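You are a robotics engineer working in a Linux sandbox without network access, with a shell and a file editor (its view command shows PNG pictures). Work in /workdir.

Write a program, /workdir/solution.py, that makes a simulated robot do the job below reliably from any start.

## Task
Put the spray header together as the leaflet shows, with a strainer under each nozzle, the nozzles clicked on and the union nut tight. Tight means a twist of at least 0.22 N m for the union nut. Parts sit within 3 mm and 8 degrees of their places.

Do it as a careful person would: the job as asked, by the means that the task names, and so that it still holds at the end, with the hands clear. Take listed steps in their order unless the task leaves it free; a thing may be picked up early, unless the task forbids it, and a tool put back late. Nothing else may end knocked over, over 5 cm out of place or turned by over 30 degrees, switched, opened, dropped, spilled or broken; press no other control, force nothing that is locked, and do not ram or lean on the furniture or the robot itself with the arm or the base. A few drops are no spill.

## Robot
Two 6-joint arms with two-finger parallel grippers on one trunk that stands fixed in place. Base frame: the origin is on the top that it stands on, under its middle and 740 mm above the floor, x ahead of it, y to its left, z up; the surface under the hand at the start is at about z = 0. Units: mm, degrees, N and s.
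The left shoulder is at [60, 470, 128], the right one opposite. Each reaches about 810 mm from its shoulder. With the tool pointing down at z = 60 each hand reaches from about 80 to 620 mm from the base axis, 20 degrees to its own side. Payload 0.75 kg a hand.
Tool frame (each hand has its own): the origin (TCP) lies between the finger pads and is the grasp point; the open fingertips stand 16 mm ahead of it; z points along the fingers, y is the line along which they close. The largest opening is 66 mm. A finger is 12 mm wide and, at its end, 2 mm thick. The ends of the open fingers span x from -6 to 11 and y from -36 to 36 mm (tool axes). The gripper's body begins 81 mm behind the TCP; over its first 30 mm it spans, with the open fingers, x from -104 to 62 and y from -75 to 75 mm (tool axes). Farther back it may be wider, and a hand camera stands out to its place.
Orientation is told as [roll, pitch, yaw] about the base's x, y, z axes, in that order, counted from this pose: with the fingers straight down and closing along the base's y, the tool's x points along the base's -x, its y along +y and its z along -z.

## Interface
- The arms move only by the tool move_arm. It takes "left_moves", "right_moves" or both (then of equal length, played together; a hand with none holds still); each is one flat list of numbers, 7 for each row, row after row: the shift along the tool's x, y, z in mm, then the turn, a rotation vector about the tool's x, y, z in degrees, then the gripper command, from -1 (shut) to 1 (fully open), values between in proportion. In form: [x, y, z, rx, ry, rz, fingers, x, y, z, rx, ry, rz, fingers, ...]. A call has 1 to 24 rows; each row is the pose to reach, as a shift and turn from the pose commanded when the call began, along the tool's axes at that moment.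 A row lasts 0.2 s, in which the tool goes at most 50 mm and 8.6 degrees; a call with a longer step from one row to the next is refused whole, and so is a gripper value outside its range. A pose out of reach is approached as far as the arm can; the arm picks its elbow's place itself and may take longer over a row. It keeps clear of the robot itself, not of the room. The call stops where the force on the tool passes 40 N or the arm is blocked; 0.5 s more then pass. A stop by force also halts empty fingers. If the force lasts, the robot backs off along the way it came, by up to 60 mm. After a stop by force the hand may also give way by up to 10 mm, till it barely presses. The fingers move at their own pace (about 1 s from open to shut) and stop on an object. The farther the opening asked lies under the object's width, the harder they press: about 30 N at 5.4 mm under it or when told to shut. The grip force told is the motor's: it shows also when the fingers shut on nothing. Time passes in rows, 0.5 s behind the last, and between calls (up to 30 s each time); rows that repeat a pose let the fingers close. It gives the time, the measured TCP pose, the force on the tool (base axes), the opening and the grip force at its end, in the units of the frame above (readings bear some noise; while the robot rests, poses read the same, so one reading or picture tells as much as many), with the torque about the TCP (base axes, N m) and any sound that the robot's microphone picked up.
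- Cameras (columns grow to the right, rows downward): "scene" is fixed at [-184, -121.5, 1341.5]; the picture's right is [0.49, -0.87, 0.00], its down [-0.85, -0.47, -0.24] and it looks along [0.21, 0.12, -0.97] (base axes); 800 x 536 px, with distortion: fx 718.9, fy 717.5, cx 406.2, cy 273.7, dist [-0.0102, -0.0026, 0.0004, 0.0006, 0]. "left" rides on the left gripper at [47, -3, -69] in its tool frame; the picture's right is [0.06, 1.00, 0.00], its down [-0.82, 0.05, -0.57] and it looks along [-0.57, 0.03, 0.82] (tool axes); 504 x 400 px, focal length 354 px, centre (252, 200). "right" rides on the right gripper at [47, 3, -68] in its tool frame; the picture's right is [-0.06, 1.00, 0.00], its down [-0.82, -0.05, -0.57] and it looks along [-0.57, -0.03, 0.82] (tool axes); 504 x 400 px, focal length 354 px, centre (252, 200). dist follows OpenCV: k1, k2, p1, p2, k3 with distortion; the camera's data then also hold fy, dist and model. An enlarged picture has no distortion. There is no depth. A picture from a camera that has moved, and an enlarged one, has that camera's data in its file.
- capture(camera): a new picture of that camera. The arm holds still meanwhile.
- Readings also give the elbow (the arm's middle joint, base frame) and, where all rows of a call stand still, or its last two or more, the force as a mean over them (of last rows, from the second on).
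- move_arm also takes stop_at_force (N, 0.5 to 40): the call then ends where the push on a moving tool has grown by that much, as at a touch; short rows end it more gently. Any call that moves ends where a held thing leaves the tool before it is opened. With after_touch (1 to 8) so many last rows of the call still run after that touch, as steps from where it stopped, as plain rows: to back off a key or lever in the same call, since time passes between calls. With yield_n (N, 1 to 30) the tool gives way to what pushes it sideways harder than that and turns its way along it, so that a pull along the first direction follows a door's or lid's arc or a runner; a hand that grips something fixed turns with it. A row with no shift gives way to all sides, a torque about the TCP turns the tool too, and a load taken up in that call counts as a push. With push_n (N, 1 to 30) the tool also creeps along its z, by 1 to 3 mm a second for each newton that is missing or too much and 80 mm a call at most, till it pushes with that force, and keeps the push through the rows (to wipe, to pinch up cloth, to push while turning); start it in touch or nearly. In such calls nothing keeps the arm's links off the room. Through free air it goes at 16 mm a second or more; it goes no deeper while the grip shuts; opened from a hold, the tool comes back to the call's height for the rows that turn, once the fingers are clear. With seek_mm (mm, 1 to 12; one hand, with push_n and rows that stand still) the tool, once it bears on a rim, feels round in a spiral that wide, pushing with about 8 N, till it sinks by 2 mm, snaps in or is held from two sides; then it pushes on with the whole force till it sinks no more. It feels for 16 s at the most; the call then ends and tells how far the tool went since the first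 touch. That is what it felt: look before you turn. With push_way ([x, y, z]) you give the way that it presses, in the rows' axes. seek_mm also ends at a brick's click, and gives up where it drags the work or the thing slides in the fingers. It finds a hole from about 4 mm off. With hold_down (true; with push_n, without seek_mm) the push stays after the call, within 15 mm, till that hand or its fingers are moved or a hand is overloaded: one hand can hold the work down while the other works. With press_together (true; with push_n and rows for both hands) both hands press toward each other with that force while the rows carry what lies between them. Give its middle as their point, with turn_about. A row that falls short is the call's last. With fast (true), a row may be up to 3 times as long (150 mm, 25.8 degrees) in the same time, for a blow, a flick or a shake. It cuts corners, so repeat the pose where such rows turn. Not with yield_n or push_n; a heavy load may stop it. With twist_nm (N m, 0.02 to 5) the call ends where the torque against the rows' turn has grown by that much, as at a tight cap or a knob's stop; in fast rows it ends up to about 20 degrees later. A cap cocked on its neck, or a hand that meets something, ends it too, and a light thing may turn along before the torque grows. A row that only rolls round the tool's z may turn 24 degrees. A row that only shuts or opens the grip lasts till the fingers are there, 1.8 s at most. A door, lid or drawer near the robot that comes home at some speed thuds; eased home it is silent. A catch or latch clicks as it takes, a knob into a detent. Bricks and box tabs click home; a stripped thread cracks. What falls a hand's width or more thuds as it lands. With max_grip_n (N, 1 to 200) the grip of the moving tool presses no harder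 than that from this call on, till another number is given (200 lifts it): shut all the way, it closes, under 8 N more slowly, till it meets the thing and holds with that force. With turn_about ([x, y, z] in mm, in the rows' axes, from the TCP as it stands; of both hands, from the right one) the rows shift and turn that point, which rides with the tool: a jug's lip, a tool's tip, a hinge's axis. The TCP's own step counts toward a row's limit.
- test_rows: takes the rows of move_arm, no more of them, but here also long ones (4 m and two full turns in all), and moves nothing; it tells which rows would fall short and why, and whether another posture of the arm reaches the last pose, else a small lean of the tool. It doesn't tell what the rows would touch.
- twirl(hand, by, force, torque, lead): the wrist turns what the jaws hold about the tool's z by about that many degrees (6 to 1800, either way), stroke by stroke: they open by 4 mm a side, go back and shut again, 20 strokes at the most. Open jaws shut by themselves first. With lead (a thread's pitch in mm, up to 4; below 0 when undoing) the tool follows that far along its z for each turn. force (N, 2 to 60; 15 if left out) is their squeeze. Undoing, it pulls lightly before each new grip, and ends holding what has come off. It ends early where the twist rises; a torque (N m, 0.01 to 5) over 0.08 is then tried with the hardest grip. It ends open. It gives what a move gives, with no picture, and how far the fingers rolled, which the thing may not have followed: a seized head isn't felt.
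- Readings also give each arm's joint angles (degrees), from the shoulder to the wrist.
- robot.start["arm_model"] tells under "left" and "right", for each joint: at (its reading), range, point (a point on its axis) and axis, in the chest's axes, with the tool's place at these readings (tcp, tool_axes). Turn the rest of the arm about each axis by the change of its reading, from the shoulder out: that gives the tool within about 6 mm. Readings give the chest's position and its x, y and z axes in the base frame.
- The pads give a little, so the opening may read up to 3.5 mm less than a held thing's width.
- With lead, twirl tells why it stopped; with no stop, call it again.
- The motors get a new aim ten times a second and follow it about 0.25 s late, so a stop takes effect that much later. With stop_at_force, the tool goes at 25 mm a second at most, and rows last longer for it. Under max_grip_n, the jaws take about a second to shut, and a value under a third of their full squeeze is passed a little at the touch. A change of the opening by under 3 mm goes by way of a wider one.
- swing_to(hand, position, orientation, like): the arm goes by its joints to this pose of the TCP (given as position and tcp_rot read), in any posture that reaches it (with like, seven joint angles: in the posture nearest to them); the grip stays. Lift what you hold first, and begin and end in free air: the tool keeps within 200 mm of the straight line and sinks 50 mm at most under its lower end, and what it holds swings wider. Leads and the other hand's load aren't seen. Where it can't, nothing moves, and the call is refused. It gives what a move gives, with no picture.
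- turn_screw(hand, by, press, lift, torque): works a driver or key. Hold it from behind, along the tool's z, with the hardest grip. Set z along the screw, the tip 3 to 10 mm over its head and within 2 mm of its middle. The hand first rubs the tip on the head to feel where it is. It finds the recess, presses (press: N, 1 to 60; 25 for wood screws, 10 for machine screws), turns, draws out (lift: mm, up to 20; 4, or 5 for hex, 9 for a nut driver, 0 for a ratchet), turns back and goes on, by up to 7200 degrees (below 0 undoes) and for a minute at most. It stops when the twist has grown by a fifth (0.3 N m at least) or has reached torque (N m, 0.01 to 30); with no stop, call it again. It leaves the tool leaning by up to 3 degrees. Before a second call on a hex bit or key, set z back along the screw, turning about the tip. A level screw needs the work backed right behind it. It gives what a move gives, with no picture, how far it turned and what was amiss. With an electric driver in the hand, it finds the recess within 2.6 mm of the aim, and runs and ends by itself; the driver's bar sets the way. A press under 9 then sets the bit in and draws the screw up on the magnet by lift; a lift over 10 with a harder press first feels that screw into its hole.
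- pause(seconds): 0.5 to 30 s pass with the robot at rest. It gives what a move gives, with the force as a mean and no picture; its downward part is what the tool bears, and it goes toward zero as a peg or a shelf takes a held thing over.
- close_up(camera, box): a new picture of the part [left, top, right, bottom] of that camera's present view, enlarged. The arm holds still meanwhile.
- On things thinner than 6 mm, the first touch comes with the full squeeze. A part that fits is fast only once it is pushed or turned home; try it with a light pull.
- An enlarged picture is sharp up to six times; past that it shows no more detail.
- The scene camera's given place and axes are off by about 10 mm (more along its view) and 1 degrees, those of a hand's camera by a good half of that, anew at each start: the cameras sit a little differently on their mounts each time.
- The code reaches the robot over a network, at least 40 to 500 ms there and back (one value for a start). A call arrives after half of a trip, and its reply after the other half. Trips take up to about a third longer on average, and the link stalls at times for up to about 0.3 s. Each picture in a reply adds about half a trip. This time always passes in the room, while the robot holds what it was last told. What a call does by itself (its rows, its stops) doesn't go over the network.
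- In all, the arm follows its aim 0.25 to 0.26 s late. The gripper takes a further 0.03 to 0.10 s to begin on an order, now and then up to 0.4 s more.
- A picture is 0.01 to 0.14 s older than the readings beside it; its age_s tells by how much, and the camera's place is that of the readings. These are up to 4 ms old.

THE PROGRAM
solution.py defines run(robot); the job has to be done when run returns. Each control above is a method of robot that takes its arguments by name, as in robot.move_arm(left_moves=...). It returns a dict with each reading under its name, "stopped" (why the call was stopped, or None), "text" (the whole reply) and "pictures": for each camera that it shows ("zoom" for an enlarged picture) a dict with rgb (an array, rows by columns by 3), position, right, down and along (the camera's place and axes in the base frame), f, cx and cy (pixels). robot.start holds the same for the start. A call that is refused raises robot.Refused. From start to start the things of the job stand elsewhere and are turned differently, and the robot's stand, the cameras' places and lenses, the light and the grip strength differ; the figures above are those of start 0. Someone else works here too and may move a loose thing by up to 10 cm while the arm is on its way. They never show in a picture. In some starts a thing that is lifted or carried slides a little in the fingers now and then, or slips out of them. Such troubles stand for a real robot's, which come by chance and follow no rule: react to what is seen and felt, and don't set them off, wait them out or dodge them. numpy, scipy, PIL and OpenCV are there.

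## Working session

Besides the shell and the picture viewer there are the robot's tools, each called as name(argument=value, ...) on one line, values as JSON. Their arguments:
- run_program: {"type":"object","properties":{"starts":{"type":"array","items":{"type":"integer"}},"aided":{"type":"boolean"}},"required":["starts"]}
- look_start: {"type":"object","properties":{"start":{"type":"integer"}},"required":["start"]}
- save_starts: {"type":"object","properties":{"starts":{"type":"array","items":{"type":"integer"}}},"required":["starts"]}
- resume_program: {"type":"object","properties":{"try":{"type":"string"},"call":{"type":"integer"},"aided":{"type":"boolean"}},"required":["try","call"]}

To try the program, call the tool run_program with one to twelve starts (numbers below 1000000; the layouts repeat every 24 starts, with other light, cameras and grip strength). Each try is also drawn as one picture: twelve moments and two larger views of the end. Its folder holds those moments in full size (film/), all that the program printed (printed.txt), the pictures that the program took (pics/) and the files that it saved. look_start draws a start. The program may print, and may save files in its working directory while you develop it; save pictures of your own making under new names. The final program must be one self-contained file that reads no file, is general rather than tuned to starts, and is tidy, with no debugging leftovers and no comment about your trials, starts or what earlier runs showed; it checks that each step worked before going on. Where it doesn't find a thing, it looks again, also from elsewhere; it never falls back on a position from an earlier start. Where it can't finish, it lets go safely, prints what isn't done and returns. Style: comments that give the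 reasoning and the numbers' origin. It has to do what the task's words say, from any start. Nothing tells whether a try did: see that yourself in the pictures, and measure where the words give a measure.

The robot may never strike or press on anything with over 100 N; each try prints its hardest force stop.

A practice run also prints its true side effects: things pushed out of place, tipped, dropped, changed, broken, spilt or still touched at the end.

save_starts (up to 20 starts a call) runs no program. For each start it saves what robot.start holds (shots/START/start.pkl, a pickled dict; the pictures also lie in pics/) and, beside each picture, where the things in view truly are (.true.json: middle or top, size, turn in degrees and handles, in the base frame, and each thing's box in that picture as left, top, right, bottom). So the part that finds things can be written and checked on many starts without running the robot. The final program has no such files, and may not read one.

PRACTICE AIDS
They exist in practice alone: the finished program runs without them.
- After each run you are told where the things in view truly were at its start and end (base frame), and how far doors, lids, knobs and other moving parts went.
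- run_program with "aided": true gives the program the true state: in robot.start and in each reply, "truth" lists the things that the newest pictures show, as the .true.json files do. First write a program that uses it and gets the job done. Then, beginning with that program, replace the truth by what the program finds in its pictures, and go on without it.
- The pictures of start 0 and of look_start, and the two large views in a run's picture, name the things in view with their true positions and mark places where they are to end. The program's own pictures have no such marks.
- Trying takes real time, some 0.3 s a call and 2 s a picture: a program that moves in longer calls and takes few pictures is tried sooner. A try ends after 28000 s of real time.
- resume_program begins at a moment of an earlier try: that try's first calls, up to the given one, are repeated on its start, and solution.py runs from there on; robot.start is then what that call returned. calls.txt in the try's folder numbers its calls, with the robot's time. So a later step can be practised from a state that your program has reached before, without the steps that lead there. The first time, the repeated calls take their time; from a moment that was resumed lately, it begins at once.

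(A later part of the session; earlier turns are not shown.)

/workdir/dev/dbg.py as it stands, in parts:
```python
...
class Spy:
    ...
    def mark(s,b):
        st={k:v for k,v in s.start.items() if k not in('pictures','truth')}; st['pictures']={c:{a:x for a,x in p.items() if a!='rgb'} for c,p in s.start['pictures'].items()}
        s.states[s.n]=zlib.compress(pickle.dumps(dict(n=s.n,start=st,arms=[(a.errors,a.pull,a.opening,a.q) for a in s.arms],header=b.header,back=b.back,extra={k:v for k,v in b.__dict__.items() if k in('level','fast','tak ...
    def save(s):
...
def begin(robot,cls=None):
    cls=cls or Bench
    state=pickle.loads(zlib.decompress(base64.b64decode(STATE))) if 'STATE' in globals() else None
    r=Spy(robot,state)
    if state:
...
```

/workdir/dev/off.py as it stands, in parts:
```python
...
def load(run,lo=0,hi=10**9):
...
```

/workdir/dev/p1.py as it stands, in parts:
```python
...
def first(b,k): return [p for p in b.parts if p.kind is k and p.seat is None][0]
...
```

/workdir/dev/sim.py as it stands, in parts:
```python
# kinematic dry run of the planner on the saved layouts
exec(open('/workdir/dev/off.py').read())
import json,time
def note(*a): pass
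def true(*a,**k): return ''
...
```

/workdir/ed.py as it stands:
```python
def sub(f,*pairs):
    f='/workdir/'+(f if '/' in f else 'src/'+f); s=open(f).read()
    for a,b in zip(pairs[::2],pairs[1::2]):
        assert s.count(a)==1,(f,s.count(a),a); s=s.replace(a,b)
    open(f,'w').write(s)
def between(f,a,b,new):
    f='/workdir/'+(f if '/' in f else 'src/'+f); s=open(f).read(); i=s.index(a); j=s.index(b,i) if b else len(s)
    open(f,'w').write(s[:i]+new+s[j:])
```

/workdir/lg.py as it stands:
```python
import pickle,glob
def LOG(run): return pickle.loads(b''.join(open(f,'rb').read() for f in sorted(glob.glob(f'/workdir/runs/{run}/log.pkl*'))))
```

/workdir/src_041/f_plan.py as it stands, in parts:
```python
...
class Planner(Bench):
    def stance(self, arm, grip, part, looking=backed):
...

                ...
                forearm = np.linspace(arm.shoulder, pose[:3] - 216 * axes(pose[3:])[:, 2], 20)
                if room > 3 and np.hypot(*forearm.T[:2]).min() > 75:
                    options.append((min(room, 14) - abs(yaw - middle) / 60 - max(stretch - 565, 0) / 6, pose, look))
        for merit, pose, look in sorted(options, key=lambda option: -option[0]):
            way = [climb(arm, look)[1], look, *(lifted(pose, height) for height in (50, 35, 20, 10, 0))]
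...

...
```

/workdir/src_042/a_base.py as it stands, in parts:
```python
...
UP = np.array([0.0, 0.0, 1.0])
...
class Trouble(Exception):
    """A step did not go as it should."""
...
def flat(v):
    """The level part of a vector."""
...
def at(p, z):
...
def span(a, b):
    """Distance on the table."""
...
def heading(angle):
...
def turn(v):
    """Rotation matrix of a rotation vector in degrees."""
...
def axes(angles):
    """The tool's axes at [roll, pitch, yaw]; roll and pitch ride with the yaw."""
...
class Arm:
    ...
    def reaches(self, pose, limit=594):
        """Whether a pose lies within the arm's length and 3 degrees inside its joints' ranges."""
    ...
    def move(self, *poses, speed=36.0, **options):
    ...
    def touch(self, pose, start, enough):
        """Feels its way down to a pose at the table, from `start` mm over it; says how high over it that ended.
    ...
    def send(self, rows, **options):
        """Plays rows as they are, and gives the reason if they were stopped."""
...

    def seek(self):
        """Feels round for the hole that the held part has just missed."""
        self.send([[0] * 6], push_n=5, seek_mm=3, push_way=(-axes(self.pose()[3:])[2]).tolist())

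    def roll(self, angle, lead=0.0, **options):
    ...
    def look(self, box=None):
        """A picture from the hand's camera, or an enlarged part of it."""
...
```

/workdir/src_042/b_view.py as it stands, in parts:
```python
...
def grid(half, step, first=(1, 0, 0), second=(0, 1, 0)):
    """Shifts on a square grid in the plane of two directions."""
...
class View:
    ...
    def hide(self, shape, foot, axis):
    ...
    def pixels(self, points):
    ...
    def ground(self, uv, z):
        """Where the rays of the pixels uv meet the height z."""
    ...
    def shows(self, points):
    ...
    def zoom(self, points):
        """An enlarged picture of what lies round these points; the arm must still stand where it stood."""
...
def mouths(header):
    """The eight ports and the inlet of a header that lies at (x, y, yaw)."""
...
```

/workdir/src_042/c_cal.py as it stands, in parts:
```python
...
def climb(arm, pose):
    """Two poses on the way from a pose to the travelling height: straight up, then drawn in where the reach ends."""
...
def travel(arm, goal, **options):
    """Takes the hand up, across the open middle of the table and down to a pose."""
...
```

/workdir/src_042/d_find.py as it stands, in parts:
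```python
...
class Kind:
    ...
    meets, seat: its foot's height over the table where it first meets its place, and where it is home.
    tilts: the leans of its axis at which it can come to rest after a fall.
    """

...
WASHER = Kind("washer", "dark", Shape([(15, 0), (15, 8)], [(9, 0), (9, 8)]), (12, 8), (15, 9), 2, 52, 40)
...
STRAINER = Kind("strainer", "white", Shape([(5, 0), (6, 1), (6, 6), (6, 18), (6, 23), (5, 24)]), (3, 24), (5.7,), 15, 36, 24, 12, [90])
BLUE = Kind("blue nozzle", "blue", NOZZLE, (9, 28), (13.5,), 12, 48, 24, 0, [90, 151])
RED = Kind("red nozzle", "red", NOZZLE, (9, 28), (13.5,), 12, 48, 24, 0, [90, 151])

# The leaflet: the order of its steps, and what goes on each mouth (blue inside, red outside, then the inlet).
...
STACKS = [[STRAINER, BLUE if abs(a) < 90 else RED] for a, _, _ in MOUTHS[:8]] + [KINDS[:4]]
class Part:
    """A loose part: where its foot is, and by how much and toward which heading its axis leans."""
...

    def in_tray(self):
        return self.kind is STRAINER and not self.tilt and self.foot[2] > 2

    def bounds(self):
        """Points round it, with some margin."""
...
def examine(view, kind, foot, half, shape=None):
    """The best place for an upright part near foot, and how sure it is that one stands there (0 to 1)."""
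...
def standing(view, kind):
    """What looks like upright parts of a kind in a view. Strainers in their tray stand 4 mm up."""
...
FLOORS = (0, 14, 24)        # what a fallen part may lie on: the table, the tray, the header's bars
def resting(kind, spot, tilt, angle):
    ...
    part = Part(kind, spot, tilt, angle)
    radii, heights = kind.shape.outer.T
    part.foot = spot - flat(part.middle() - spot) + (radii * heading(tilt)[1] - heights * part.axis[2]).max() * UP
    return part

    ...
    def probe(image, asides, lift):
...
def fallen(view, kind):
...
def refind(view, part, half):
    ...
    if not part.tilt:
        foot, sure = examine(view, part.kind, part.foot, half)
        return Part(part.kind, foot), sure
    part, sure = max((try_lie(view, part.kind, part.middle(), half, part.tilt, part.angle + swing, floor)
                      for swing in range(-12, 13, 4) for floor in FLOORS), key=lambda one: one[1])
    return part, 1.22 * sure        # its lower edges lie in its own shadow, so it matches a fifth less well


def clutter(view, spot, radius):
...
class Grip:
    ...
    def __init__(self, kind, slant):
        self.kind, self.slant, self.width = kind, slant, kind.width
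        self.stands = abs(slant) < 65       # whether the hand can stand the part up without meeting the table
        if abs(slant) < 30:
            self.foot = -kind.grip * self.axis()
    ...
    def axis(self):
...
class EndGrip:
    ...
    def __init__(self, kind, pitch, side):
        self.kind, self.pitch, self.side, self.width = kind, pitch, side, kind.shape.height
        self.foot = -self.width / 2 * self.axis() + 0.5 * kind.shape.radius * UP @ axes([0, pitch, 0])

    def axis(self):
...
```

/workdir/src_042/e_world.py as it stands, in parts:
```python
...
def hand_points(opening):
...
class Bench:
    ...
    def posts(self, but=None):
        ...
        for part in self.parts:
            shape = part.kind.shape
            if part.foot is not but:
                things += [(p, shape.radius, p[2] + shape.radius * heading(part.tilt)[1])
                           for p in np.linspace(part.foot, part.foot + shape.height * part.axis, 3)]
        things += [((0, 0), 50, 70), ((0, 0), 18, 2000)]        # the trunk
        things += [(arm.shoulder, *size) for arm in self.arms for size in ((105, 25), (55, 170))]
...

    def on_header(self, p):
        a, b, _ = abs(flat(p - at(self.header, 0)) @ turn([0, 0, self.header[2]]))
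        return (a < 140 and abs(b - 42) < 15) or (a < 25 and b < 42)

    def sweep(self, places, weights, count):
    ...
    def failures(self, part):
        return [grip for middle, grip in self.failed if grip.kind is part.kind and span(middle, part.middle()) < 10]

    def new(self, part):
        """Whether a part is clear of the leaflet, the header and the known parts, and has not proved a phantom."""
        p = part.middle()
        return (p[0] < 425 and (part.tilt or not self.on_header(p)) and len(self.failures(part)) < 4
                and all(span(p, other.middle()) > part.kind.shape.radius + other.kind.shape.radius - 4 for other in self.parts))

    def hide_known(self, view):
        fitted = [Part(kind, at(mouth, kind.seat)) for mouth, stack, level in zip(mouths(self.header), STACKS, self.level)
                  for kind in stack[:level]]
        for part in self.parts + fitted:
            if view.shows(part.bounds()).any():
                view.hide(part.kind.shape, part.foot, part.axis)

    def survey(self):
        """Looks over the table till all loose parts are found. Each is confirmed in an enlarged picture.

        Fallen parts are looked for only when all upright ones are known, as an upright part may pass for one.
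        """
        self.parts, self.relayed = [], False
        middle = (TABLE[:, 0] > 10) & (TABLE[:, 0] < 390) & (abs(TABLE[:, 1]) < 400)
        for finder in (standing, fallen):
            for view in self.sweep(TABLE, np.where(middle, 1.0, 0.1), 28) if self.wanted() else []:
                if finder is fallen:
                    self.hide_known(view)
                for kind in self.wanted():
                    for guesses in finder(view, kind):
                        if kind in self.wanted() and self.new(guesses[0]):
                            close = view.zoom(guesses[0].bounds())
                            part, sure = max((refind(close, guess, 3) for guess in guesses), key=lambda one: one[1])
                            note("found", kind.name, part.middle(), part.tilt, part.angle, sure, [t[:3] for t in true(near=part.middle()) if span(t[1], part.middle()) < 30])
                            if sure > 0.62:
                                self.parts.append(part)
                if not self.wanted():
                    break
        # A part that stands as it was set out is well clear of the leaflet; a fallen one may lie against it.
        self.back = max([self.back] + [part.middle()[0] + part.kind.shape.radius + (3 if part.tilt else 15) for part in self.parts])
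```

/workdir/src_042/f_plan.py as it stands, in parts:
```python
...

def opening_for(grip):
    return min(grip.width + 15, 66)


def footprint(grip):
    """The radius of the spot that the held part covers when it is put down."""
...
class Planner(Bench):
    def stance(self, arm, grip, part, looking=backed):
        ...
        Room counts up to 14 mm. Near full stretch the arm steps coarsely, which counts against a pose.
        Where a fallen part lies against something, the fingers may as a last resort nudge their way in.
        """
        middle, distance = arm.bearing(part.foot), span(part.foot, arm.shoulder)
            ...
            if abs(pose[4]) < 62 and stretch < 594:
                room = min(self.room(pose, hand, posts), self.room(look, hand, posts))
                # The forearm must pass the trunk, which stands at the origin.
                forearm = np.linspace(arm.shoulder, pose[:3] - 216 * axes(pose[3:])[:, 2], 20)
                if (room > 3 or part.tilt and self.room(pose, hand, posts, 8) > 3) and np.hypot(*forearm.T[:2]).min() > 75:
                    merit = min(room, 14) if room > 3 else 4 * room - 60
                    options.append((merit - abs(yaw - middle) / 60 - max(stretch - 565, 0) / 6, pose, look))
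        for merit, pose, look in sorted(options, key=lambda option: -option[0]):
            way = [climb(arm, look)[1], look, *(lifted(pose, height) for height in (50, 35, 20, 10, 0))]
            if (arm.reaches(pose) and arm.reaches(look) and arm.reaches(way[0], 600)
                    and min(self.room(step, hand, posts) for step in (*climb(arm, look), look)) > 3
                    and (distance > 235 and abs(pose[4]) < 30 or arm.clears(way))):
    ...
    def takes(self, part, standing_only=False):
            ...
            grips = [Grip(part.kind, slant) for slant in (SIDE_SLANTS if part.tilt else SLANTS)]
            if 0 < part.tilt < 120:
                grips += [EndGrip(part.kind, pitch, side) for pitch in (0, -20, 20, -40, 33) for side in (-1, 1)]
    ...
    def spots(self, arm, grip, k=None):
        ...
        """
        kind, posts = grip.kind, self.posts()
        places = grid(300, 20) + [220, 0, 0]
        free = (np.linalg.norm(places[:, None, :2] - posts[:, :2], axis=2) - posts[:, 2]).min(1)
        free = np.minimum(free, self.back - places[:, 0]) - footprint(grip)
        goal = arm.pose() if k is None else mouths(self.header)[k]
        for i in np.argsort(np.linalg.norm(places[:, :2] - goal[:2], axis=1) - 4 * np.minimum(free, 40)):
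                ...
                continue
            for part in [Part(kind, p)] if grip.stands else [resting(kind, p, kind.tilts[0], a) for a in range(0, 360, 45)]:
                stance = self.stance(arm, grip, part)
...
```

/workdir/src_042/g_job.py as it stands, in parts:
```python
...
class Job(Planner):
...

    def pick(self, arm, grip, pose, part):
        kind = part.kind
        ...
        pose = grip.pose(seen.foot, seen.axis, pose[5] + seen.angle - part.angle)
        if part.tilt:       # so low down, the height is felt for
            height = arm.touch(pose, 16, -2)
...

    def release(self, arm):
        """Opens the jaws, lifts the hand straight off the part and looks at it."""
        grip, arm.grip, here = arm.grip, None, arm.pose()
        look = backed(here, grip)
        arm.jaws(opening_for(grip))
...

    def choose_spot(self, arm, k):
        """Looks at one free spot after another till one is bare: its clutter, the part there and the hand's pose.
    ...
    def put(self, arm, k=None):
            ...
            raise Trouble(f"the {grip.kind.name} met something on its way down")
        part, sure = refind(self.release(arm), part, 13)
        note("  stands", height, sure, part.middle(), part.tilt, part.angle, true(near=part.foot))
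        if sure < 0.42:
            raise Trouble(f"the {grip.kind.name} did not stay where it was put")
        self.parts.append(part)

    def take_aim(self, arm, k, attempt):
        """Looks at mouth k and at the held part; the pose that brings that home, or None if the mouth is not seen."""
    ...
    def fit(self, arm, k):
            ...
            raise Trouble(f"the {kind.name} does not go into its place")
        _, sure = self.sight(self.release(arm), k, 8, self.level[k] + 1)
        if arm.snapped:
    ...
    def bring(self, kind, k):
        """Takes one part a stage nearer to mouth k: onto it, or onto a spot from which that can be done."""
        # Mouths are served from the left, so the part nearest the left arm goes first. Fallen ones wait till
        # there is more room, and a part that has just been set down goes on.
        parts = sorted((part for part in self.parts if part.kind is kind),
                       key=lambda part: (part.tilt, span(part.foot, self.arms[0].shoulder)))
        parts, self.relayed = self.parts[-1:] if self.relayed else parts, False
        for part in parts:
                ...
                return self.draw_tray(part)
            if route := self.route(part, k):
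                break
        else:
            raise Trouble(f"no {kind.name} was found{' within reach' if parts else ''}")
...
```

```bash
cd /workdir; cat > tmp/e.py <<'E'
import sys; sys.path[:0]=['/workdir']
from ed import *
sub('a_base.py','''        self.send([[0] * 6], push_n=5, seek_mm=3, push_way=(-axes(self.pose()[3:])[2]).tolist())
''','''        self.send([[0] * 6], push_n=5, seek_mm=3, push_way=self.plumb())
''','''    def seek(self):''','''    def plumb(self):
        """Straight down, in the tool's axes."""
        return (-UP @ axes(self.pose()[3:])).tolist()

    def seek(self):''')
sub('d_find.py','''12, 48, 24, 0, [90, 151])
RED''','''12, 48, 24, 0, [90, 151, 17])
RED''','''12, 48, 24, 0, [90, 151])

''','''12, 48, 24, 0, [90, 151, 17])

''','''    tilts: the leans of its axis at which it can come to rest after a fall.
''','''    tilts: the leans of its axis at which it can come to rest after a fall (a nozzle also askew on a port).
''','''    def in_tray(self):
        return self.kind is STRAINER and not self.tilt and self.foot[2] > 2
''','''    def spine(self):
        return np.linspace(self.foot, self.foot + self.axis * self.kind.shape.height, 3)

    def floor(self):
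        """The height of its lowest point."""
        radii, heights = self.kind.shape.outer.T
        return self.foot[2] + (heights * self.axis[2] - radii * heading(self.tilt)[1]).min()

    def in_tray(self):
        return self.kind is STRAINER and not self.tilt and 2 < self.foot[2] < 10
''','''    radii, heights = kind.shape.outer.T
    part.foot = spot - flat(part.middle() - spot) + (radii * heading(tilt)[1] - heights * part.axis[2]).max() * UP
''','''    part.foot = spot - flat(part.middle() - spot) + (spot[2] - part.floor()) * UP
''','''        foot, sure = examine(view, part.kind, part.foot, half)
        return Part(part.kind, foot), sure
''','''        foot, sure = examine(view, part.kind, part.foot, half)
        if sure < 0.5:      # it may have landed upright on something
            top = part.kind.probe[1]
            feet = [view.ground(view.pixels(part.foot + top * UP), floor + top) - top * UP for floor in FLOORS]
            foot, sure = max((examine(view, part.kind, foot, half) for foot in feet), key=lambda one: one[1])
        return Part(part.kind, foot), sure
''','''        self.kind, self.slant, self.width = kind, slant, kind.width
''','''        self.kind, self.slant, self.width = kind, slant, kind.width
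        self.opening = min(self.width + 15, 66)
''','''        self.kind, self.pitch, self.side, self.width = kind, pitch, side, kind.shape.height
''','''        self.kind, self.pitch, self.side, self.width = kind, pitch, side, kind.shape.height
        self.opening = self.width + 15
''')
open('src/d_find.py','a').write('''

class Drag:
    """The fingertips set on top of a part, to draw it out of a place that is too tight for a grip.

    They stand apart, so that a round part is caught between them and does not roll away.
    """

    def __init__(self, kind, pitch, angle):
        self.kind, self.pitch, self.angle, self.opening = kind, pitch, angle, 0.7 * kind.width

    def yaws(self, part):
        """Closing across the part, or else along the way it is drawn."""
        return np.add.outer([part.angle, self.angle + 90], np.arange(-720, 361, 180)).ravel()

    def pose(self, foot, axis, yaw):
        shape = self.kind.shape
        top = foot + shape.height * (axis / 2 + abs(axis[2]) / 2 * UP) + 0.35 * self.kind.width * (1 - axis[2] ** 2) * UP
        return np.r_[top, 0, self.pitch, yaw]
''')
sub('e_world.py','''            shape = part.kind.shape
            if part.foot is not but:
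                things += [(p, shape.radius, p[2] + shape.radius * heading(part.tilt)[1])
                           for p in np.linspace(part.foot, part.foot + shape.height * part.axis, 3)]
''','''            radius = part.kind.shape.radius
            if part.foot is not but:
                things += [(p, radius, p[2] + radius * heading(part.tilt)[1]) for p in part.spine()]
''','''    def on_header(self, p):
        a, b, _ = abs(flat(p - at(self.header, 0)) @ turn([0, 0, self.header[2]]))
        return (a < 140 and abs(b - 42) < 15) or (a < 25 and b < 42)
''','''    def free(self, places, posts):
        """How far each of these places on the table is from anything else."""
        aside = np.linalg.norm(places[..., None, :2] - posts[:, :2], axis=-1) - posts[:, 2]
        return np.minimum(aside.min(-1), self.back - places[..., 0])

    def on_header(self, p):
        a, b, _ = abs(flat(p - at(self.header, 0)) @ turn([0, 0, self.header[2]]))
        return (a < 143 and abs(b - 42) < 18) or (a < 28 and b < 42)
''')
between('e_world.py','    def new(self, part):','        # A part that stands as it was set out','''    def new(self, part):
        """Whether a part is clear of the leaflet and of the known parts, and has not proved a phantom."""
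        p, radius = part.middle(), part.kind.shape.radius
        return (p[0] < 425 and part.kind in self.wanted() and len(self.failures(part)) < 4
                and all(span(p, other.middle()) > radius + other.kind.shape.radius - 4 for other in self.parts))

    def hide_known(self, view):
        """Masks out the parts that are accounted for; not the strainers once they are all in, as a nozzle may cover one."""
        fitted = [Part(kind, at(mouth, kind.seat)) for mouth, stack, level in zip(mouths(self.header), STACKS, self.level)
                  for kind in stack[:level] if kind is not STRAINER or self.missing(STRAINER)]
        for part in self.parts + fitted:
            if view.shows(part.bounds()).any():
                view.hide(part.kind.shape, part.foot, part.axis)

    def confirm(self, view, guesses):
        """Keeps the best of some guesses at a part, if an enlarged picture bears it out and it has something to rest on."""
        close = view.zoom(guesses[0].bounds())
        part, sure = max((refind(close, guess, 3) for guess in guesses), key=lambda one: one[1])
        note("found", part.kind.name, part.middle(), part.tilt, part.angle, sure, [t[:3] for t in true(near=part.middle()) if span(t[1], part.middle()) < 30])
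        if sure > 0.62 and self.new(part) and self.on_header(part.middle()) == (part.floor() > 20):
            self.parts.append(part)

    def survey(self):
        """Looks over the table till all loose parts are found.

        Those that have fallen over, or onto the header, are looked for in a second round, when all the others
        are known and cannot pass for them.
        """
        self.parts, self.relayed = [], False
        middle = (TABLE[:, 0] > 10) & (TABLE[:, 0] < 390) & (abs(TABLE[:, 1]) < 400)
        for strays in (False, True):
            for view in self.sweep(TABLE, np.where(middle, 1.0, 0.1), 28) if self.wanted() else []:
                if strays:
                    self.hide_known(view)
                for kind in self.wanted():
                    for guesses in standing(view, kind) + (list(fallen(view, kind)) if strays else []):
                        if self.new(guesses[0]) and (strays or not self.on_header(guesses[0].foot)):
                            self.confirm(view, guesses)
                if not self.wanted():
                    break
''')
sub('e_world.py','''span(middle, part.middle()) < 10]''','''np.linalg.norm(middle - part.middle()) < 12]''')
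sub('f_plan.py','''def opening_for(grip):
    return min(grip.width + 15, 66)


''','','''        Where a fallen part lies against something, the fingers may as a last resort nudge their way in.
''','''        For a drag the fingers may brush past what the part lies against.
''','''                room = min(self.room(pose, hand, posts), self.room(look, hand, posts))
''','''                room = min(self.room(pose, hand, posts, 8 * isinstance(grip, Drag)), self.room(look, hand, posts))
''','''                if (room > 3 or part.tilt and self.room(pose, hand, posts, 8) > 3) and np.hypot(*forearm.T[:2]).min() > 75:
                    merit = min(room, 14) if room > 3 else 4 * room - 60
                    options.append((merit - abs(yaw - middle) / 60 - max(stretch - 565, 0) / 6, pose, look))
''','''                if room > 3 and np.hypot(*forearm.T[:2]).min() > 75:
                    options.append((min(room, 14) - abs(yaw - middle) / 60 - max(stretch - 565, 0) / 6, pose, look))
''','''for step in (*climb(arm, look), look)) > 3''','''for step in climb(arm, look)) > 3''',
'if 0 < part.tilt < 120:','if 80 < part.tilt < 120:','''        kind, posts = grip.kind, self.posts()
        places = grid(300, 20) + [220, 0, 0]
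        free = (np.linalg.norm(places[:, None, :2] - posts[:, :2], axis=2) - posts[:, 2]).min(1)
        free = np.minimum(free, self.back - places[:, 0]) - footprint(grip)
''','''        kind, places = grip.kind, grid(300, 20) + [220, 0, 0]
        free = self.free(places, self.posts()) - footprint(grip)
''','''            for part in [Part(kind, p)] if grip.stands''','''            if not grip.stands and span(p, (0, 0)) < 130:       # the hand will lean over, and the trunk is there
                continue
            for part in [Part(kind, p)] if grip.stands''')
open('src/f_plan.py','a').write('''
    def way_out(self, part):
        """The best way of drawing a part into the open: arm, drag, pose and shift. None if there is none."""
        posts, ways = self.posts(part.foot), []
        for angle in self.header[2] + np.arange(0, 360, 15):       # which includes the way out between the bars
            shifts = np.arange(0, 171, 10)[:, None] * heading(angle)
            free = self.free(part.spine() + shifts[:, None], posts).min(1) - part.kind.shape.radius
            # It may slide along what it lies against, but not run into anything; 25 mm all round let any grip in.
            stop = np.argmax(np.r_[free < min(free[0], 0) - 2, True])
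            best = np.argmax((np.minimum(free, 25) - np.arange(len(free)) / 4)[:stop][3:]) + 3 if stop > 3 else 0
            for arm in self.arms if best else []:
                for drag in (Drag(part.kind, pitch, angle) for pitch in (0, -18, 18)):
                    ways.append((min(free[best], 25) - best / 4 - abs(drag.pitch) / 6, arm, drag, shifts[:best + 1]))
        for _, arm, drag, shifts in sorted(ways, key=lambda way: -way[0]):
            if stance := self.stance(arm, drag, part):
                poses = stance[0] + np.c_[shifts, 0 * shifts]
                if arm.reaches(poses[-1]) and min(self.room(pose, hand_points(drag.opening), posts, 8) for pose in poses) > 2:
                    return arm, drag, stance[0], shifts[-1]
        return None
''')
s=open('src/f_plan.py').read().replace('opening_for(grip)','grip.opening'); open('src/f_plan.py','w').write(s)
s=open('src/g_job.py').read().replace('opening_for(grip)','grip.opening'); open('src/g_job.py','w').write(s)
between('g_job.py','    def pick(self','        if part.tilt:       # so low','''    def approach(self, arm, grip, pose, part):
        """Looks at a part from just short of a pose on it; the part and that pose as they are then seen to be."""
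        self.clear_for(arm)
        self.failed.append((part.middle(), grip))       # till it has worked
        travel(arm, backed(pose, grip), opening=grip.opening)
        seen, sure = refind(arm.look(), part, 13)
        note("pick", part.kind.name, arm.hand, getattr(grip, "slant", 0), pose, sure, seen.foot - part.foot, type(grip).__name__, seen.angle - part.angle)
        if sure < 0.5:
            self.failed.append(self.failed[-1])     # it may be a phantom, so this counts twice
            raise Trouble(f"the {part.kind.name} is not at {np.round(part.foot[:2])}")
        return seen, grip.pose(seen.foot, seen.axis, pose[5] + seen.angle - part.angle)

    def drag(self, arm, drag, pose, shift, part):
        """Draws a part over the table under the fingertips, and sees where it has got to."""
        seen, pose = self.approach(arm, drag, pose, part)
        height = arm.touch(pose, 16, -6)
        note("  on top", height, arm.push, true(near=seen.foot))
        arm.move(arm.pose() + np.r_[shift, 0, 0, 0], speed=6, push_n=4, push_way=arm.plumb())
        note("  dragged", shift, arm.pose() - pose, arm.push, true(near=seen.foot + shift))
        self.parts.remove(part)
        seen.foot = seen.foot + shift
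        self.let_go(arm, drag, seen)

    def pick(self, arm, grip, pose, part):
        kind = part.kind
        seen, pose = self.approach(arm, grip, pose, part)
''')
sub('g_job.py','''    def release(self, arm):
        """Opens the jaws, lifts the hand straight off the part and looks at it."""
        grip, arm.grip, here = arm.grip, None, arm.pose()
''','''    def release(self, arm, grip):
        """Opens the jaws, lifts the hand straight off the part and looks at it."""
        arm.grip, here = None, arm.pose()
''','''    def choose_spot(self''','''    def let_go(self, arm, grip, part):
        """Leaves a part on the table, and sees that it stays there."""
        part, sure = refind(self.release(arm, grip), part, 13)
        note("  stands", sure, part.middle(), part.tilt, part.angle, true(near=part.foot))
        if sure < 0.42:
            raise Trouble(f"the {part.kind.name} did not stay where it was put")
        self.parts.append(part)

    def choose_spot(self''','''        part, sure = refind(self.release(arm), part, 13)
        note("  stands", height, sure, part.middle(), part.tilt, part.angle, true(near=part.foot))
        if sure < 0.42:
            raise Trouble(f"the {grip.kind.name} did not stay where it was put")
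        self.parts.append(part)

    def take_aim''','''        self.let_go(arm, grip, part)

    def take_aim''','''self.sight(self.release(arm), k''','''self.sight(self.release(arm, arm.grip), k''','''                self.release(arm)
''','''                self.release(arm, grip)
''','''        # Mouths are served from the left, so the part nearest the left arm goes first. Fallen ones wait till
        # there is more room, and a part that has just been set down goes on.
        parts = sorted((part for part in self.parts if part.kind is kind),
                       key=lambda part: (part.tilt, span(part.foot, self.arms[0].shoulder)))
''','''        # Mouths are served from the left, so the part nearest the left arm goes first. One that has fallen onto the
        # header is in the way, other fallen ones wait till there is more room, and one just set down goes on.
        parts = sorted((part for part in self.parts if part.kind is kind),
                       key=lambda part: (part.floor() < 20, part.tilt, span(part.foot, self.arms[0].shoulder)))
''','''            if route := self.route(part, k):
                break
''','''            route = self.route(part, k)
            low = (part.tilt > 80 or kind is WASHER) and part.floor() < 20
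            if low and (not route or len(self.failures(part)) % 2) and (way := self.way_out(part)):
                self.drag(*way, part)
                self.relayed = True
                return
            if route:
                break
''')
E
python3 tmp/e.py; grep -n "opening_for" -r src dev/sim.py dev/d4.py; sed -i 's/opening_for(grip)/grip.opening/' dev/*.py; python3 mk.py dev/d4.py 043_start15;  python3 mk.py dev/d4.py 043_start16; python3 mk.py dev/d4.py 043_start14;python3 mk.py dev/d4.py 043_start18 | tail -c 200; sed -n '/def backed/,/^$/p' src/f_plan.py
```

```text
[50, 88, 99, 211, 246, 271, 285, 333, 381, 428, 475]
[50, 86, 99, 206, 222, 326, 342, 447]
[50, 89, 113, 144, 156, 351, 544, 703, 712, 908]
[50, 84, 108, 134, 148, 258, 347, 399, 422, 452, 544, 559, 603, 646, 677, 708, 747, 779, 803, 825, 849, 872, 885, 907, 921, 933, 1068, 1230, 1397, 1561]
def backed(pose, grip):
    """The pose from which the empty hand looks at a part that it grips at `pose`: 38 mm short of its top."""
    angles = [0, max(pose[4], min(SLANTS)), pose[5]]        # pitched further, the camera would see the table edge on
    return np.r_[pose[:3] - (grip.kind.shape.height - grip.kind.grip + 38) * axes(angles)[:, 2], angles]
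```

```bash
cd /workdir; cat > mk.py <<'E'
# usage: mk.py experiment.py [run call]...  -> builds solution.py for practice
import sys,glob,pickle,base64
from lg import LOG
s=''.join(open(f).read() for f in sorted(glob.glob('src/*.py')))+open('dev/dbg.py').read()+open(sys.argv[1]).read()
a=sys.argv[2:]
if len(a)==1: print(list(pickle.load(open(f'runs/{a[0]}/states.pkl','rb')))); sys.exit()
if a:
    D=[]
    for run,n in zip(a[::2],map(int,a[1::2])):
        o=[o for _,_,o in LOG(run) if o['n']<=n and 'left_position' in o][-1]
        D.append((o['time'],list(o['left_position'])+list(o['right_position']),base64.b64encode(pickle.load(open(f'runs/{run}/states.pkl','rb'))[n])))
    s+='\nSTATE=%r\n'%D
open('solution.py','w').write(s); compile(s,'solution.py','exec')
E
python3 - <<'E'
import sys; sys.path[:0]=['/workdir']
from ed import *
sub('dev/dbg.py',"base64.b64decode(STATE)","base64.b64decode(min(STATE,key=lambda x:abs(x[0]-robot.start['time']))[2])","('level','fast','taken',","('level','fast',")
E
python3 mk.py dev/d4.py 043_start15 285 043_start16 99 043_start14 156 043_start18 933 043_start12 1280; python3 mk.py dev/d4.py 043_start12 | tail -c 100;  grep -n "^285 \|^286 " runs/043_start15/calls.txt; tail -c 3000 solution.py | grep -o "([0-9.]*, \[" 
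```

```text
13, 1050, 1086, 1101, 1130, 1143, 1196, 1217, 1230, 1256, 1269, 1280, 1440, 1465, 1652, 1838, 2022]
285:285 596.6 s move_arm
286:286 598.1 s move_arm
```

resume_program(try="043_start15", call=285, aided=true)

```text
start 15: the program ran to its end; ended at 2386 s after 832 calls; force stops 0; side effects: none; picture: runs/044_start15/film.png
truly, at the start (base frame, mm): spray header middle [195.0, 66.0, 20.0], turned -67.0 degrees; jet strainer middle [184.0, 387.0, 16.0], turned 71.0 degrees; jet strainer middle [225.0, 372.0, 16.0], turned 71.0 degrees; jet strainer middle [267.0, 358.0, 16.0], turned 71.0 degrees; jet strainer middle [309.0, 344.0, 16.0], turned 71.0 degrees; jet strainer middle [169.0, 345.0, 16.0], turned 71.0 degrees; jet strainer middle [211.0, 331.0, 16.0], turned 71.0 degrees; jet strainer middle [253.0, 316.0, 16.0], turned 71.0 degrees; jet strainer middle [294.0, 302.0, 16.0], turned 71.0 degrees; flow restrictor middle [352.0, 241.0, 14.0], turned 84.0 degrees; sealing washer middle [336.0, 118.0, 4.0], turned 82.0 degrees; hose tail middle [340.0, 46.0, 22.0], turned 72.0 degrees; red nozzle middle [129.0, -131.0, 17.0], turned 98.0 degrees; blue nozzle middle [340.0, -123.0, 17.0], turned 90.0 degrees; blue nozzle middle [193.0, -289.0, 17.0], turned 80.0 degrees; red nozzle middle [213.0, -164.0, 17.0], turned 114.0 degrees
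truly, at the end (base frame, mm): spray header middle [194.0, 65.0, 20.0], turned -67.0 degrees; jet strainer middle [267.0, 358.0, 16.0], turned 71.0 degrees; jet strainer middle [309.0, 344.0, 16.0], turned 71.0 degrees; jet strainer middle [169.0, 345.0, 16.0], turned 71.0 degrees; jet strainer middle [294.0, 302.0, 16.0], turned 71.0 degrees; flow restrictor middle [195.0, 65.0, 38.0], turned 17.0 degrees; sealing washer middle [222.0, 11.0, 15.0], turned -131.0 degrees; hose tail middle [340.0, 46.0, 22.0], turned 72.0 degrees; red nozzle middle [129.0, -131.0, 17.0], turned 98.0 degrees; blue nozzle middle [340.0, -123.0, 17.0], turned 90.0 degrees; blue nozzle middle [193.0, -289.0, 17.0], turned 80.0 degrees; red nozzle middle [213.0, -164.0, 17.0], turned 114.0 degrees; red nozzle middle [80.0, -185.0, 17.0], turned 82.0 degrees; blue nozzle middle [113.0, -237.0, 17.0], turned 77.0 degrees; blue nozzle middle [305.0, -210.0, 17.0], turned 73.0 degrees; red nozzle middle [286.0, -116.0, 17.0], turned 91.0 degrees
Taking stock, as the washer did not stay where it was put.
Taking stock, as no washer was found.
Taking stock, as no washer was found.
Taking stock, as no washer was found.
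[1117 2384]  [1117 2384] UNDONE stop True ['1 x washer not fitted']
```

resume_program(try="043_start16", call=99, aided=true)

```text
start 16: the program ran to its end; ended at 1093 s after 510 calls; force stops 0; side effects: none; picture: runs/045_start16/film.png
truly, at the start (base frame, mm): spray header middle [217.0, 54.0, 20.0], turned -93.0 degrees; jet strainer middle [93.0, 342.0, 16.0], turned 83.0 degrees; jet strainer middle [137.0, 336.0, 16.0], turned 83.0 degrees; jet strainer middle [180.0, 331.0, 16.0], turned 83.0 degrees; jet strainer middle [224.0, 325.0, 16.0], turned 83.0 degrees; jet strainer middle [87.0, 298.0, 16.0], turned 83.0 degrees; jet strainer middle [131.0, 293.0, 16.0], turned 83.0 degrees; jet strainer middle [175.0, 287.0, 16.0], turned 83.0 degrees; jet strainer middle [218.0, 281.0, 16.0], turned 83.0 degrees; flow restrictor middle [355.0, 208.0, 14.0], turned 103.0 degrees; sealing washer middle [321.0, 155.0, 4.0], turned 87.0 degrees; hose tail middle [343.0, 65.0, 22.0], turned 111.0 degrees; red nozzle middle [115.0, -21.0, 17.0], turned 87.0 degrees; blue nozzle middle [332.0, -160.0, 17.0], turned 109.0 degrees; blue nozzle middle [91.0, -254.0, 17.0], turned 125.0 degrees; red nozzle middle [97.0, -78.0, 17.0], turned 64.0 degrees
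truly, at the end (base frame, mm): spray header middle [217.0, 54.0, 20.0], turned -93.0 degrees; jet strainer middle [93.0, 342.0, 16.0], turned 83.0 degrees; jet strainer middle [137.0, 336.0, 16.0], turned 83.0 degrees; jet strainer middle [180.0, 331.0, 16.0], turned 83.0 degrees; jet strainer middle [224.0, 325.0, 16.0], turned 83.0 degrees; jet strainer middle [87.0, 298.0, 16.0], turned 83.0 degrees; jet strainer middle [131.0, 293.0, 16.0], turned 83.0 degrees; jet strainer middle [175.0, 287.0, 16.0], turned 83.0 degrees; jet strainer middle [218.0, 281.0, 16.0], turned 83.0 degrees; flow restrictor middle [225.0, 207.0, 8.0], turned 100.0 degrees; sealing washer middle [321.0, 155.0, 4.0], turned 87.0 degrees; hose tail middle [343.0, 65.0, 22.0], turned 111.0 degrees; red nozzle middle [115.0, -21.0, 17.0], turned 87.0 degrees; blue nozzle middle [332.0, -160.0, 17.0], turned 109.0 degrees; blue nozzle middle [91.0, -254.0, 17.0], turned 125.0 degrees; red nozzle middle [97.0, -78.0, 17.0], turned 64.0 degrees
Taking stock, as the flow restrictor did not stay where it was put.
Taking stock, as the flow restrictor did not stay where it was put.
Taking stock, as the flow restrictor did not stay where it was put.
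Taking stock, as the flow restrictor is not at [214. 208.].
[609 1093] U [609 1093] UNDONE stop True ['1 x flow restrictor not fitted']
```

resume_program(try="043_start14", call=156, aided=true)

```text
start 14: the program ran to its end; ended at 1478 s after 758 calls; force stops 0; side effects: none; picture: runs/046_start14/film.png
truly, at the start (base frame, mm): spray header middle [217.0, 68.0, 20.0], turned -82.0 degrees; jet strainer middle [151.0, 346.0, 16.0], turned 117.0 degrees; jet strainer middle [190.0, 366.0, 16.0], turned 117.0 degrees; jet strainer middle [230.0, 385.0, 16.0], turned 117.0 degrees; jet strainer middle [269.0, 405.0, 16.0], turned 117.0 degrees; jet strainer middle [171.0, 306.0, 16.0], turned 117.0 degrees; jet strainer middle [210.0, 326.0, 16.0], turned 117.0 degrees; jet strainer middle [249.0, 346.0, 16.0], turned 117.0 degrees; jet strainer middle [289.0, 366.0, 16.0], turned 117.0 degrees; flow restrictor middle [319.0, 201.0, 14.0], turned 109.0 degrees; sealing washer middle [347.0, 110.0, 4.0], turned 87.0 degrees; hose tail middle [352.0, 46.0, 22.0], turned 77.0 degrees; red nozzle middle [93.0, -80.0, 17.0], turned 75.0 degrees; blue nozzle middle [212.0, -172.0, 17.0], turned 81.0 degrees; blue nozzle middle [71.0, -218.0, 17.0], turned 98.0 degrees; red nozzle middle [150.0, -114.0, 17.0], turned 83.0 degrees
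truly, at the end (base frame, mm): spray header middle [217.0, 69.0, 20.0], turned -82.0 degrees; flow restrictor middle [217.0, 69.0, 38.0], turned 132.0 degrees; hose tail middle [217.0, 69.0, 69.0], turned 118.0 degrees; red nozzle middle [242.0, 191.0, 41.0], turned 90.0 degrees; blue nozzle middle [167.0, 124.0, 41.0], turned 69.0 degrees; blue nozzle middle [267.0, 13.0, 41.0], turned 33.0 degrees; red nozzle middle [159.0, 179.0, 41.0], turned 109.0 degrees; red nozzle middle [192.0, -54.0, 41.0], turned 43.0 degrees; blue nozzle middle [184.0, 2.0, 41.0], turned -40.0 degrees; blue nozzle middle [250.0, 136.0, 41.0], turned 166.0 degrees; red nozzle middle [275.0, -42.0, 41.0], turned 97.0 degrees; union nut middle [217.0, 69.0, 47.0], turned 32.0 degrees; strainer block middle [208.0, 367.0, 7.0], turned -66.0 degrees; portion collar middle [220.0, 515.0, 5.0], turned 90.0 degrees; drying block middle [230.0, 595.0, 17.0], turned -90.0 degrees; spray header leaflet middle [489.0, 106.0, 133.0], turned -88.0 degrees
The spray header is assembled.
[914 1478] U [914 1478] UNDONE []
```

```bash
cd /workdir; export OMP_NUM_THREADS=1 OPENBLAS_NUM_THREADS=1; python3 dev/nn.py 044_start15 0 500 045_start16 0 700 | cut -c1-130 | grep -v "WANTED \[\]"; python3 - <<'E'
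import sys; sys.path[:0]=['/workdir']; from lg import LOG
import numpy as np
for run in('044_start15','045_start16'):
    L=LOG(run)
    for i,(nm,k,o) in enumerate(L):
        if 'push_n' in k:
            for nm,k,o in L[i-2:i+2]:
                h='left' if 'left_moves' in k else 'right'
                print(o['n'],o[h+'_position'],o[h+'_wrist_force'],o[h+'_gripper_width'],len(k[h+'_moves'])//7,np.round(k[h+'_moves'][-7:],1),o['stopped'],[(t['centre'],t['tilt']) for t in o.get('truth',[]) if t['name'] in('sealing washer',) and run[:3]=='044'])
            print()
E
```

```text
== 044_start15
399 found restr [197 234 8] 90 4 0.97 [(restr, [194 237 8], 90)]
406 pick restr left 90 [197 234 4 0 -20 -86] 0.96 [0 1 0] EndGrip 0
419   felt -1.67 [(restr, [194 237 8], 90, [-2 17], 94.0)]
420   grip 26.7 [-1 0 -2 -0 0]
424 put [300 120 0] [299 120 3 0 -20 0] 0
436   stands 0.98 [300 120 8] 90 90 [(restr, [297 123 8], 90, [-2 17], -179.0)]
445 pick restr left -55 [300 119 6 0 35 90] 1.01 [0 1 0] Grip 0
457   felt -1.34 [(restr, [297 123 8], 90, [-2 17], -179.0)]
458   grip 14.5 [0 -0 -1 -1 2]
463 put [80 60 0] [82 57 14 0 -55 -57] 0.24
466 put [300 120 0] [300 117 14 0 -55 -86] 0
482   stands 0.95 [301 116 14] 0 0 [(restr, [298 120 14], 180, [0 28], 18.0)]
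484 pick restr left 0 [301 116 19 0 0 -71] 0.92 [0 0 0] Grip 0
488   grip 14.6 [-1 2 0 -0 1]
490 fit 8 0 [197 64 43 0 0 -71] 0.9 [0 0 0]
491   held [-2 0 19] 0 0.73 [1 1 1 1 1] [-0 0 0 1]
495   over [1 1 20 0 0] [(restr, [197 67 59], 179, [45 73], 17.0)]
== 045_start16
206 found restr [232 119 8] 90 49 0.9 [(restr, [226 122 8], 90)]
209 pick restr left 0 [232 119 14 0 0 -4] 0.92 [-1 0 0] Drag 0
221   on top 1.6 11.8 [(restr, [225 123 8], 90, [-1 17], 137.0)]
222   dragged [7 110 0] [5 101 -13 -1 -1 -0] 5.6 [(str, [218 281 16], 0, [4 28], 83.0)]
225   stands 0.0 [250 229 8] 90 37 [(str, [218 281 16], 0, [4 28], 83.0)]
225 TROUBLE the restr did not stay where it was put [(restr, [225 141 8], 90, [0 16], 135.0)]
329 found restr [230 138 8] 90 45 1.03 [(restr, [225 141 8], 90)]
332 pick restr left 0 [230 138 14 0 0 -4] 0.95 [-0 0 0] Drag 0
344   on top 1.69 11.9 [(restr, [225 140 8], 90, [-1 17], 135.0)]
345   dragged [6 90 0] [5 88 -13 -0 0 0] -2.8 [(restr, [225 162 8], 90, [-3 19], 123.0)]
348   stands 0.0 [234 239 8] 90 33 [(str, [218 281 16], 0, [4 28], 83.0)]
348 TROUBLE the restr did not stay where it was put [(restr, [225 162 8], 90, [-3 19], 123.0)]
452 found restr [231 158 8] 90 34 0.89 [(restr, [225 162 8], 90)]
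455 pick restr left 0 [231 158 14 0 0 -4] 0.88 [-1 0 0] Drag 0
466   on top 1.47 11.3 [(restr, [226 160 8], 90, [-3 19], 122.0)]
467   dragged [5 70 0] [3 68 -11 -0 -0 -1] -2.7 [(restr, [225 178 8], 90, [-2 18], -58.0)]
470   stands 0.0 [236 242 8] 90 22 [(str, [218 281 16], 0, [4 28], 83.0)]
470 TROUBLE the restr did not stay where it was put [(restr, [225 178 8], 90, [-2 18], -58.0)]
574 found restr [230 174 8] 90 30 0.86 [(restr, [225 178 8], 90)]
576 pick restr left 0 [230 174 14 0 0 -19] 0.93 [-1 1 0] Drag 0
587   on top 1.82 10.8 [(restr, [224 178 8], 90, [-2 17], -58.0)]
588   dragged [16 47 0] [15 47 -3 -0 0 0] -2.2 [(restr, [225 208 8], 90, [-3 19], 100.0)]
591   stands 0.55 [228 212 32] 90 18 [(restr, [225 207 8], 90, [-3 19], 100.0)]
609 pick restr left 40 [227 212 30 0 -50 -162] 0.3 [5 -1 -10] Grip -12
609 TROUBLE the restr is not at [214 208] [(restr, [225 207 8], 90, [-3 19], 100.0)]
609 UNDONE stop True [1 x restr not fitted]
515 [203.8, 33.4, 22.1] [0.4, -0.1, 11.4] 21.8 3 [-0.7  0.2  1.7  0.1  0.1 -0.7 -0.4] None [([206.0, 25.0, 4.0], 180)]
516 [203.7, 33.5, 22.1] [1.7, 1.2, 5.3] 21.8 1 [ 0.2 -0.4 -4.9  0.   0.   0.  -0.4] None [([206.0, 25.0, 4.0], 180)]
517 [245.2, -60.8, 15.6] [0.9, 14.8, 7.7] 21.0 20 [121.1  12.9  -2.9   0.3  -0.2  -0.5  -0.4] None [([222.0, 11.0, 15.0], 90)]
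518 [245.4, -61.2, 15.6] [0.8, 13.9, 8.2] 21.0 1 [ 0.   0.   0.   0.   0.   0.  -0.4] None [([222.0, 11.0, 15.0], 90)]

220 [233.0, 128.4, 31.7] [1.5, -2.6, 7.3] 12.0 3 [-0.1  1.   2.  -0.1 -0.   0.  -0.7] None []
221 [233.2, 128.2, 31.6] [2.0, -0.8, 11.8] 12.0 3 [ 0.3  0.1  1.8 -0.1 -0.   0.1 -0.7] None []
222 [235.5, 229.1, 16.4] [1.6, -9.6, 5.6] 10.9 19 [ -3.4 107.5  -4.1   1.3  -0.5  -0.   -0.7] None []
223 [235.5, 229.3, 16.4] [2.2, -10.5, 6.3] 10.9 1 [ 0.   0.   0.   0.   0.   0.  -0.7] None []

343 [232.1, 147.4, 31.6] [-0.9, 2.2, 8.6] 11.3 3 [ 0.2  0.3  3.   0.   0.1  0.1 -0.7] None []
344 [232.8, 146.6, 31.6] [-0.6, 2.5, 11.9] 11.3 3 [ 2.  -0.2  2.  -0.3  0.2  0.4 -0.7] None []
345 [233.7, 235.3, 16.4] [5.0, -6.5, -2.8] 11.3 15 [-3.4 87.4 -4.8  1.4 -0.7 -0.2 -0.7] None []
346 [233.6, 235.5, 16.3] [4.2, -6.2, -2.2] 11.3 1 [ 0.   0.   0.   0.   0.   0.  -0.7] None []

465 [233.1, 167.3, 31.4] [-1.5, 2.4, 7.1] 11.2 3 [-0.4 -2.1  2.   0.4 -0.1 -0.6 -0.7] None []
466 [232.7, 167.4, 31.3] [1.3, 0.9, 11.3] 11.2 3 [ 2.4  2.5  3.3 -0.6  0.4  0.7 -0.7] None []
467 [233.1, 235.9, 18.8] [4.6, -6.3, -2.7] 11.2 12 [-3.5 67.3 -4.8  1.4 -0.8  0.2 -0.7] None []
468 [232.9, 236.2, 18.8] [4.7, -7.1, -3.0] 11.2 1 [ 0.   0.   0.   0.   0.   0.  -0.7] None []

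586 [229.9, 182.9, 31.7] [-0.4, -0.5, 5.8] 10.7 3 [ 0.2  1.1  3.3  0.   0.2 -0.  -0.7] None []
587 [230.2, 182.6, 31.6] [-1.9, 2.1, 10.8] 10.7 3 [-0.4  0.7  1.9 -0.1  0.2 -0.  -0.7] None []
588 [243.7, 230.2, 26.2] [3.9, -6.2, -2.2] 10.7 9 [-1.5 47.2 -5.6  1.  -0.8 -0.  -0.7] None []
589 [243.6, 230.4, 26.1] [4.4, -5.6, -1.6] 10.7 1 [ 0.   0.   0.   0.   0.   0.  -0.7] None []
```

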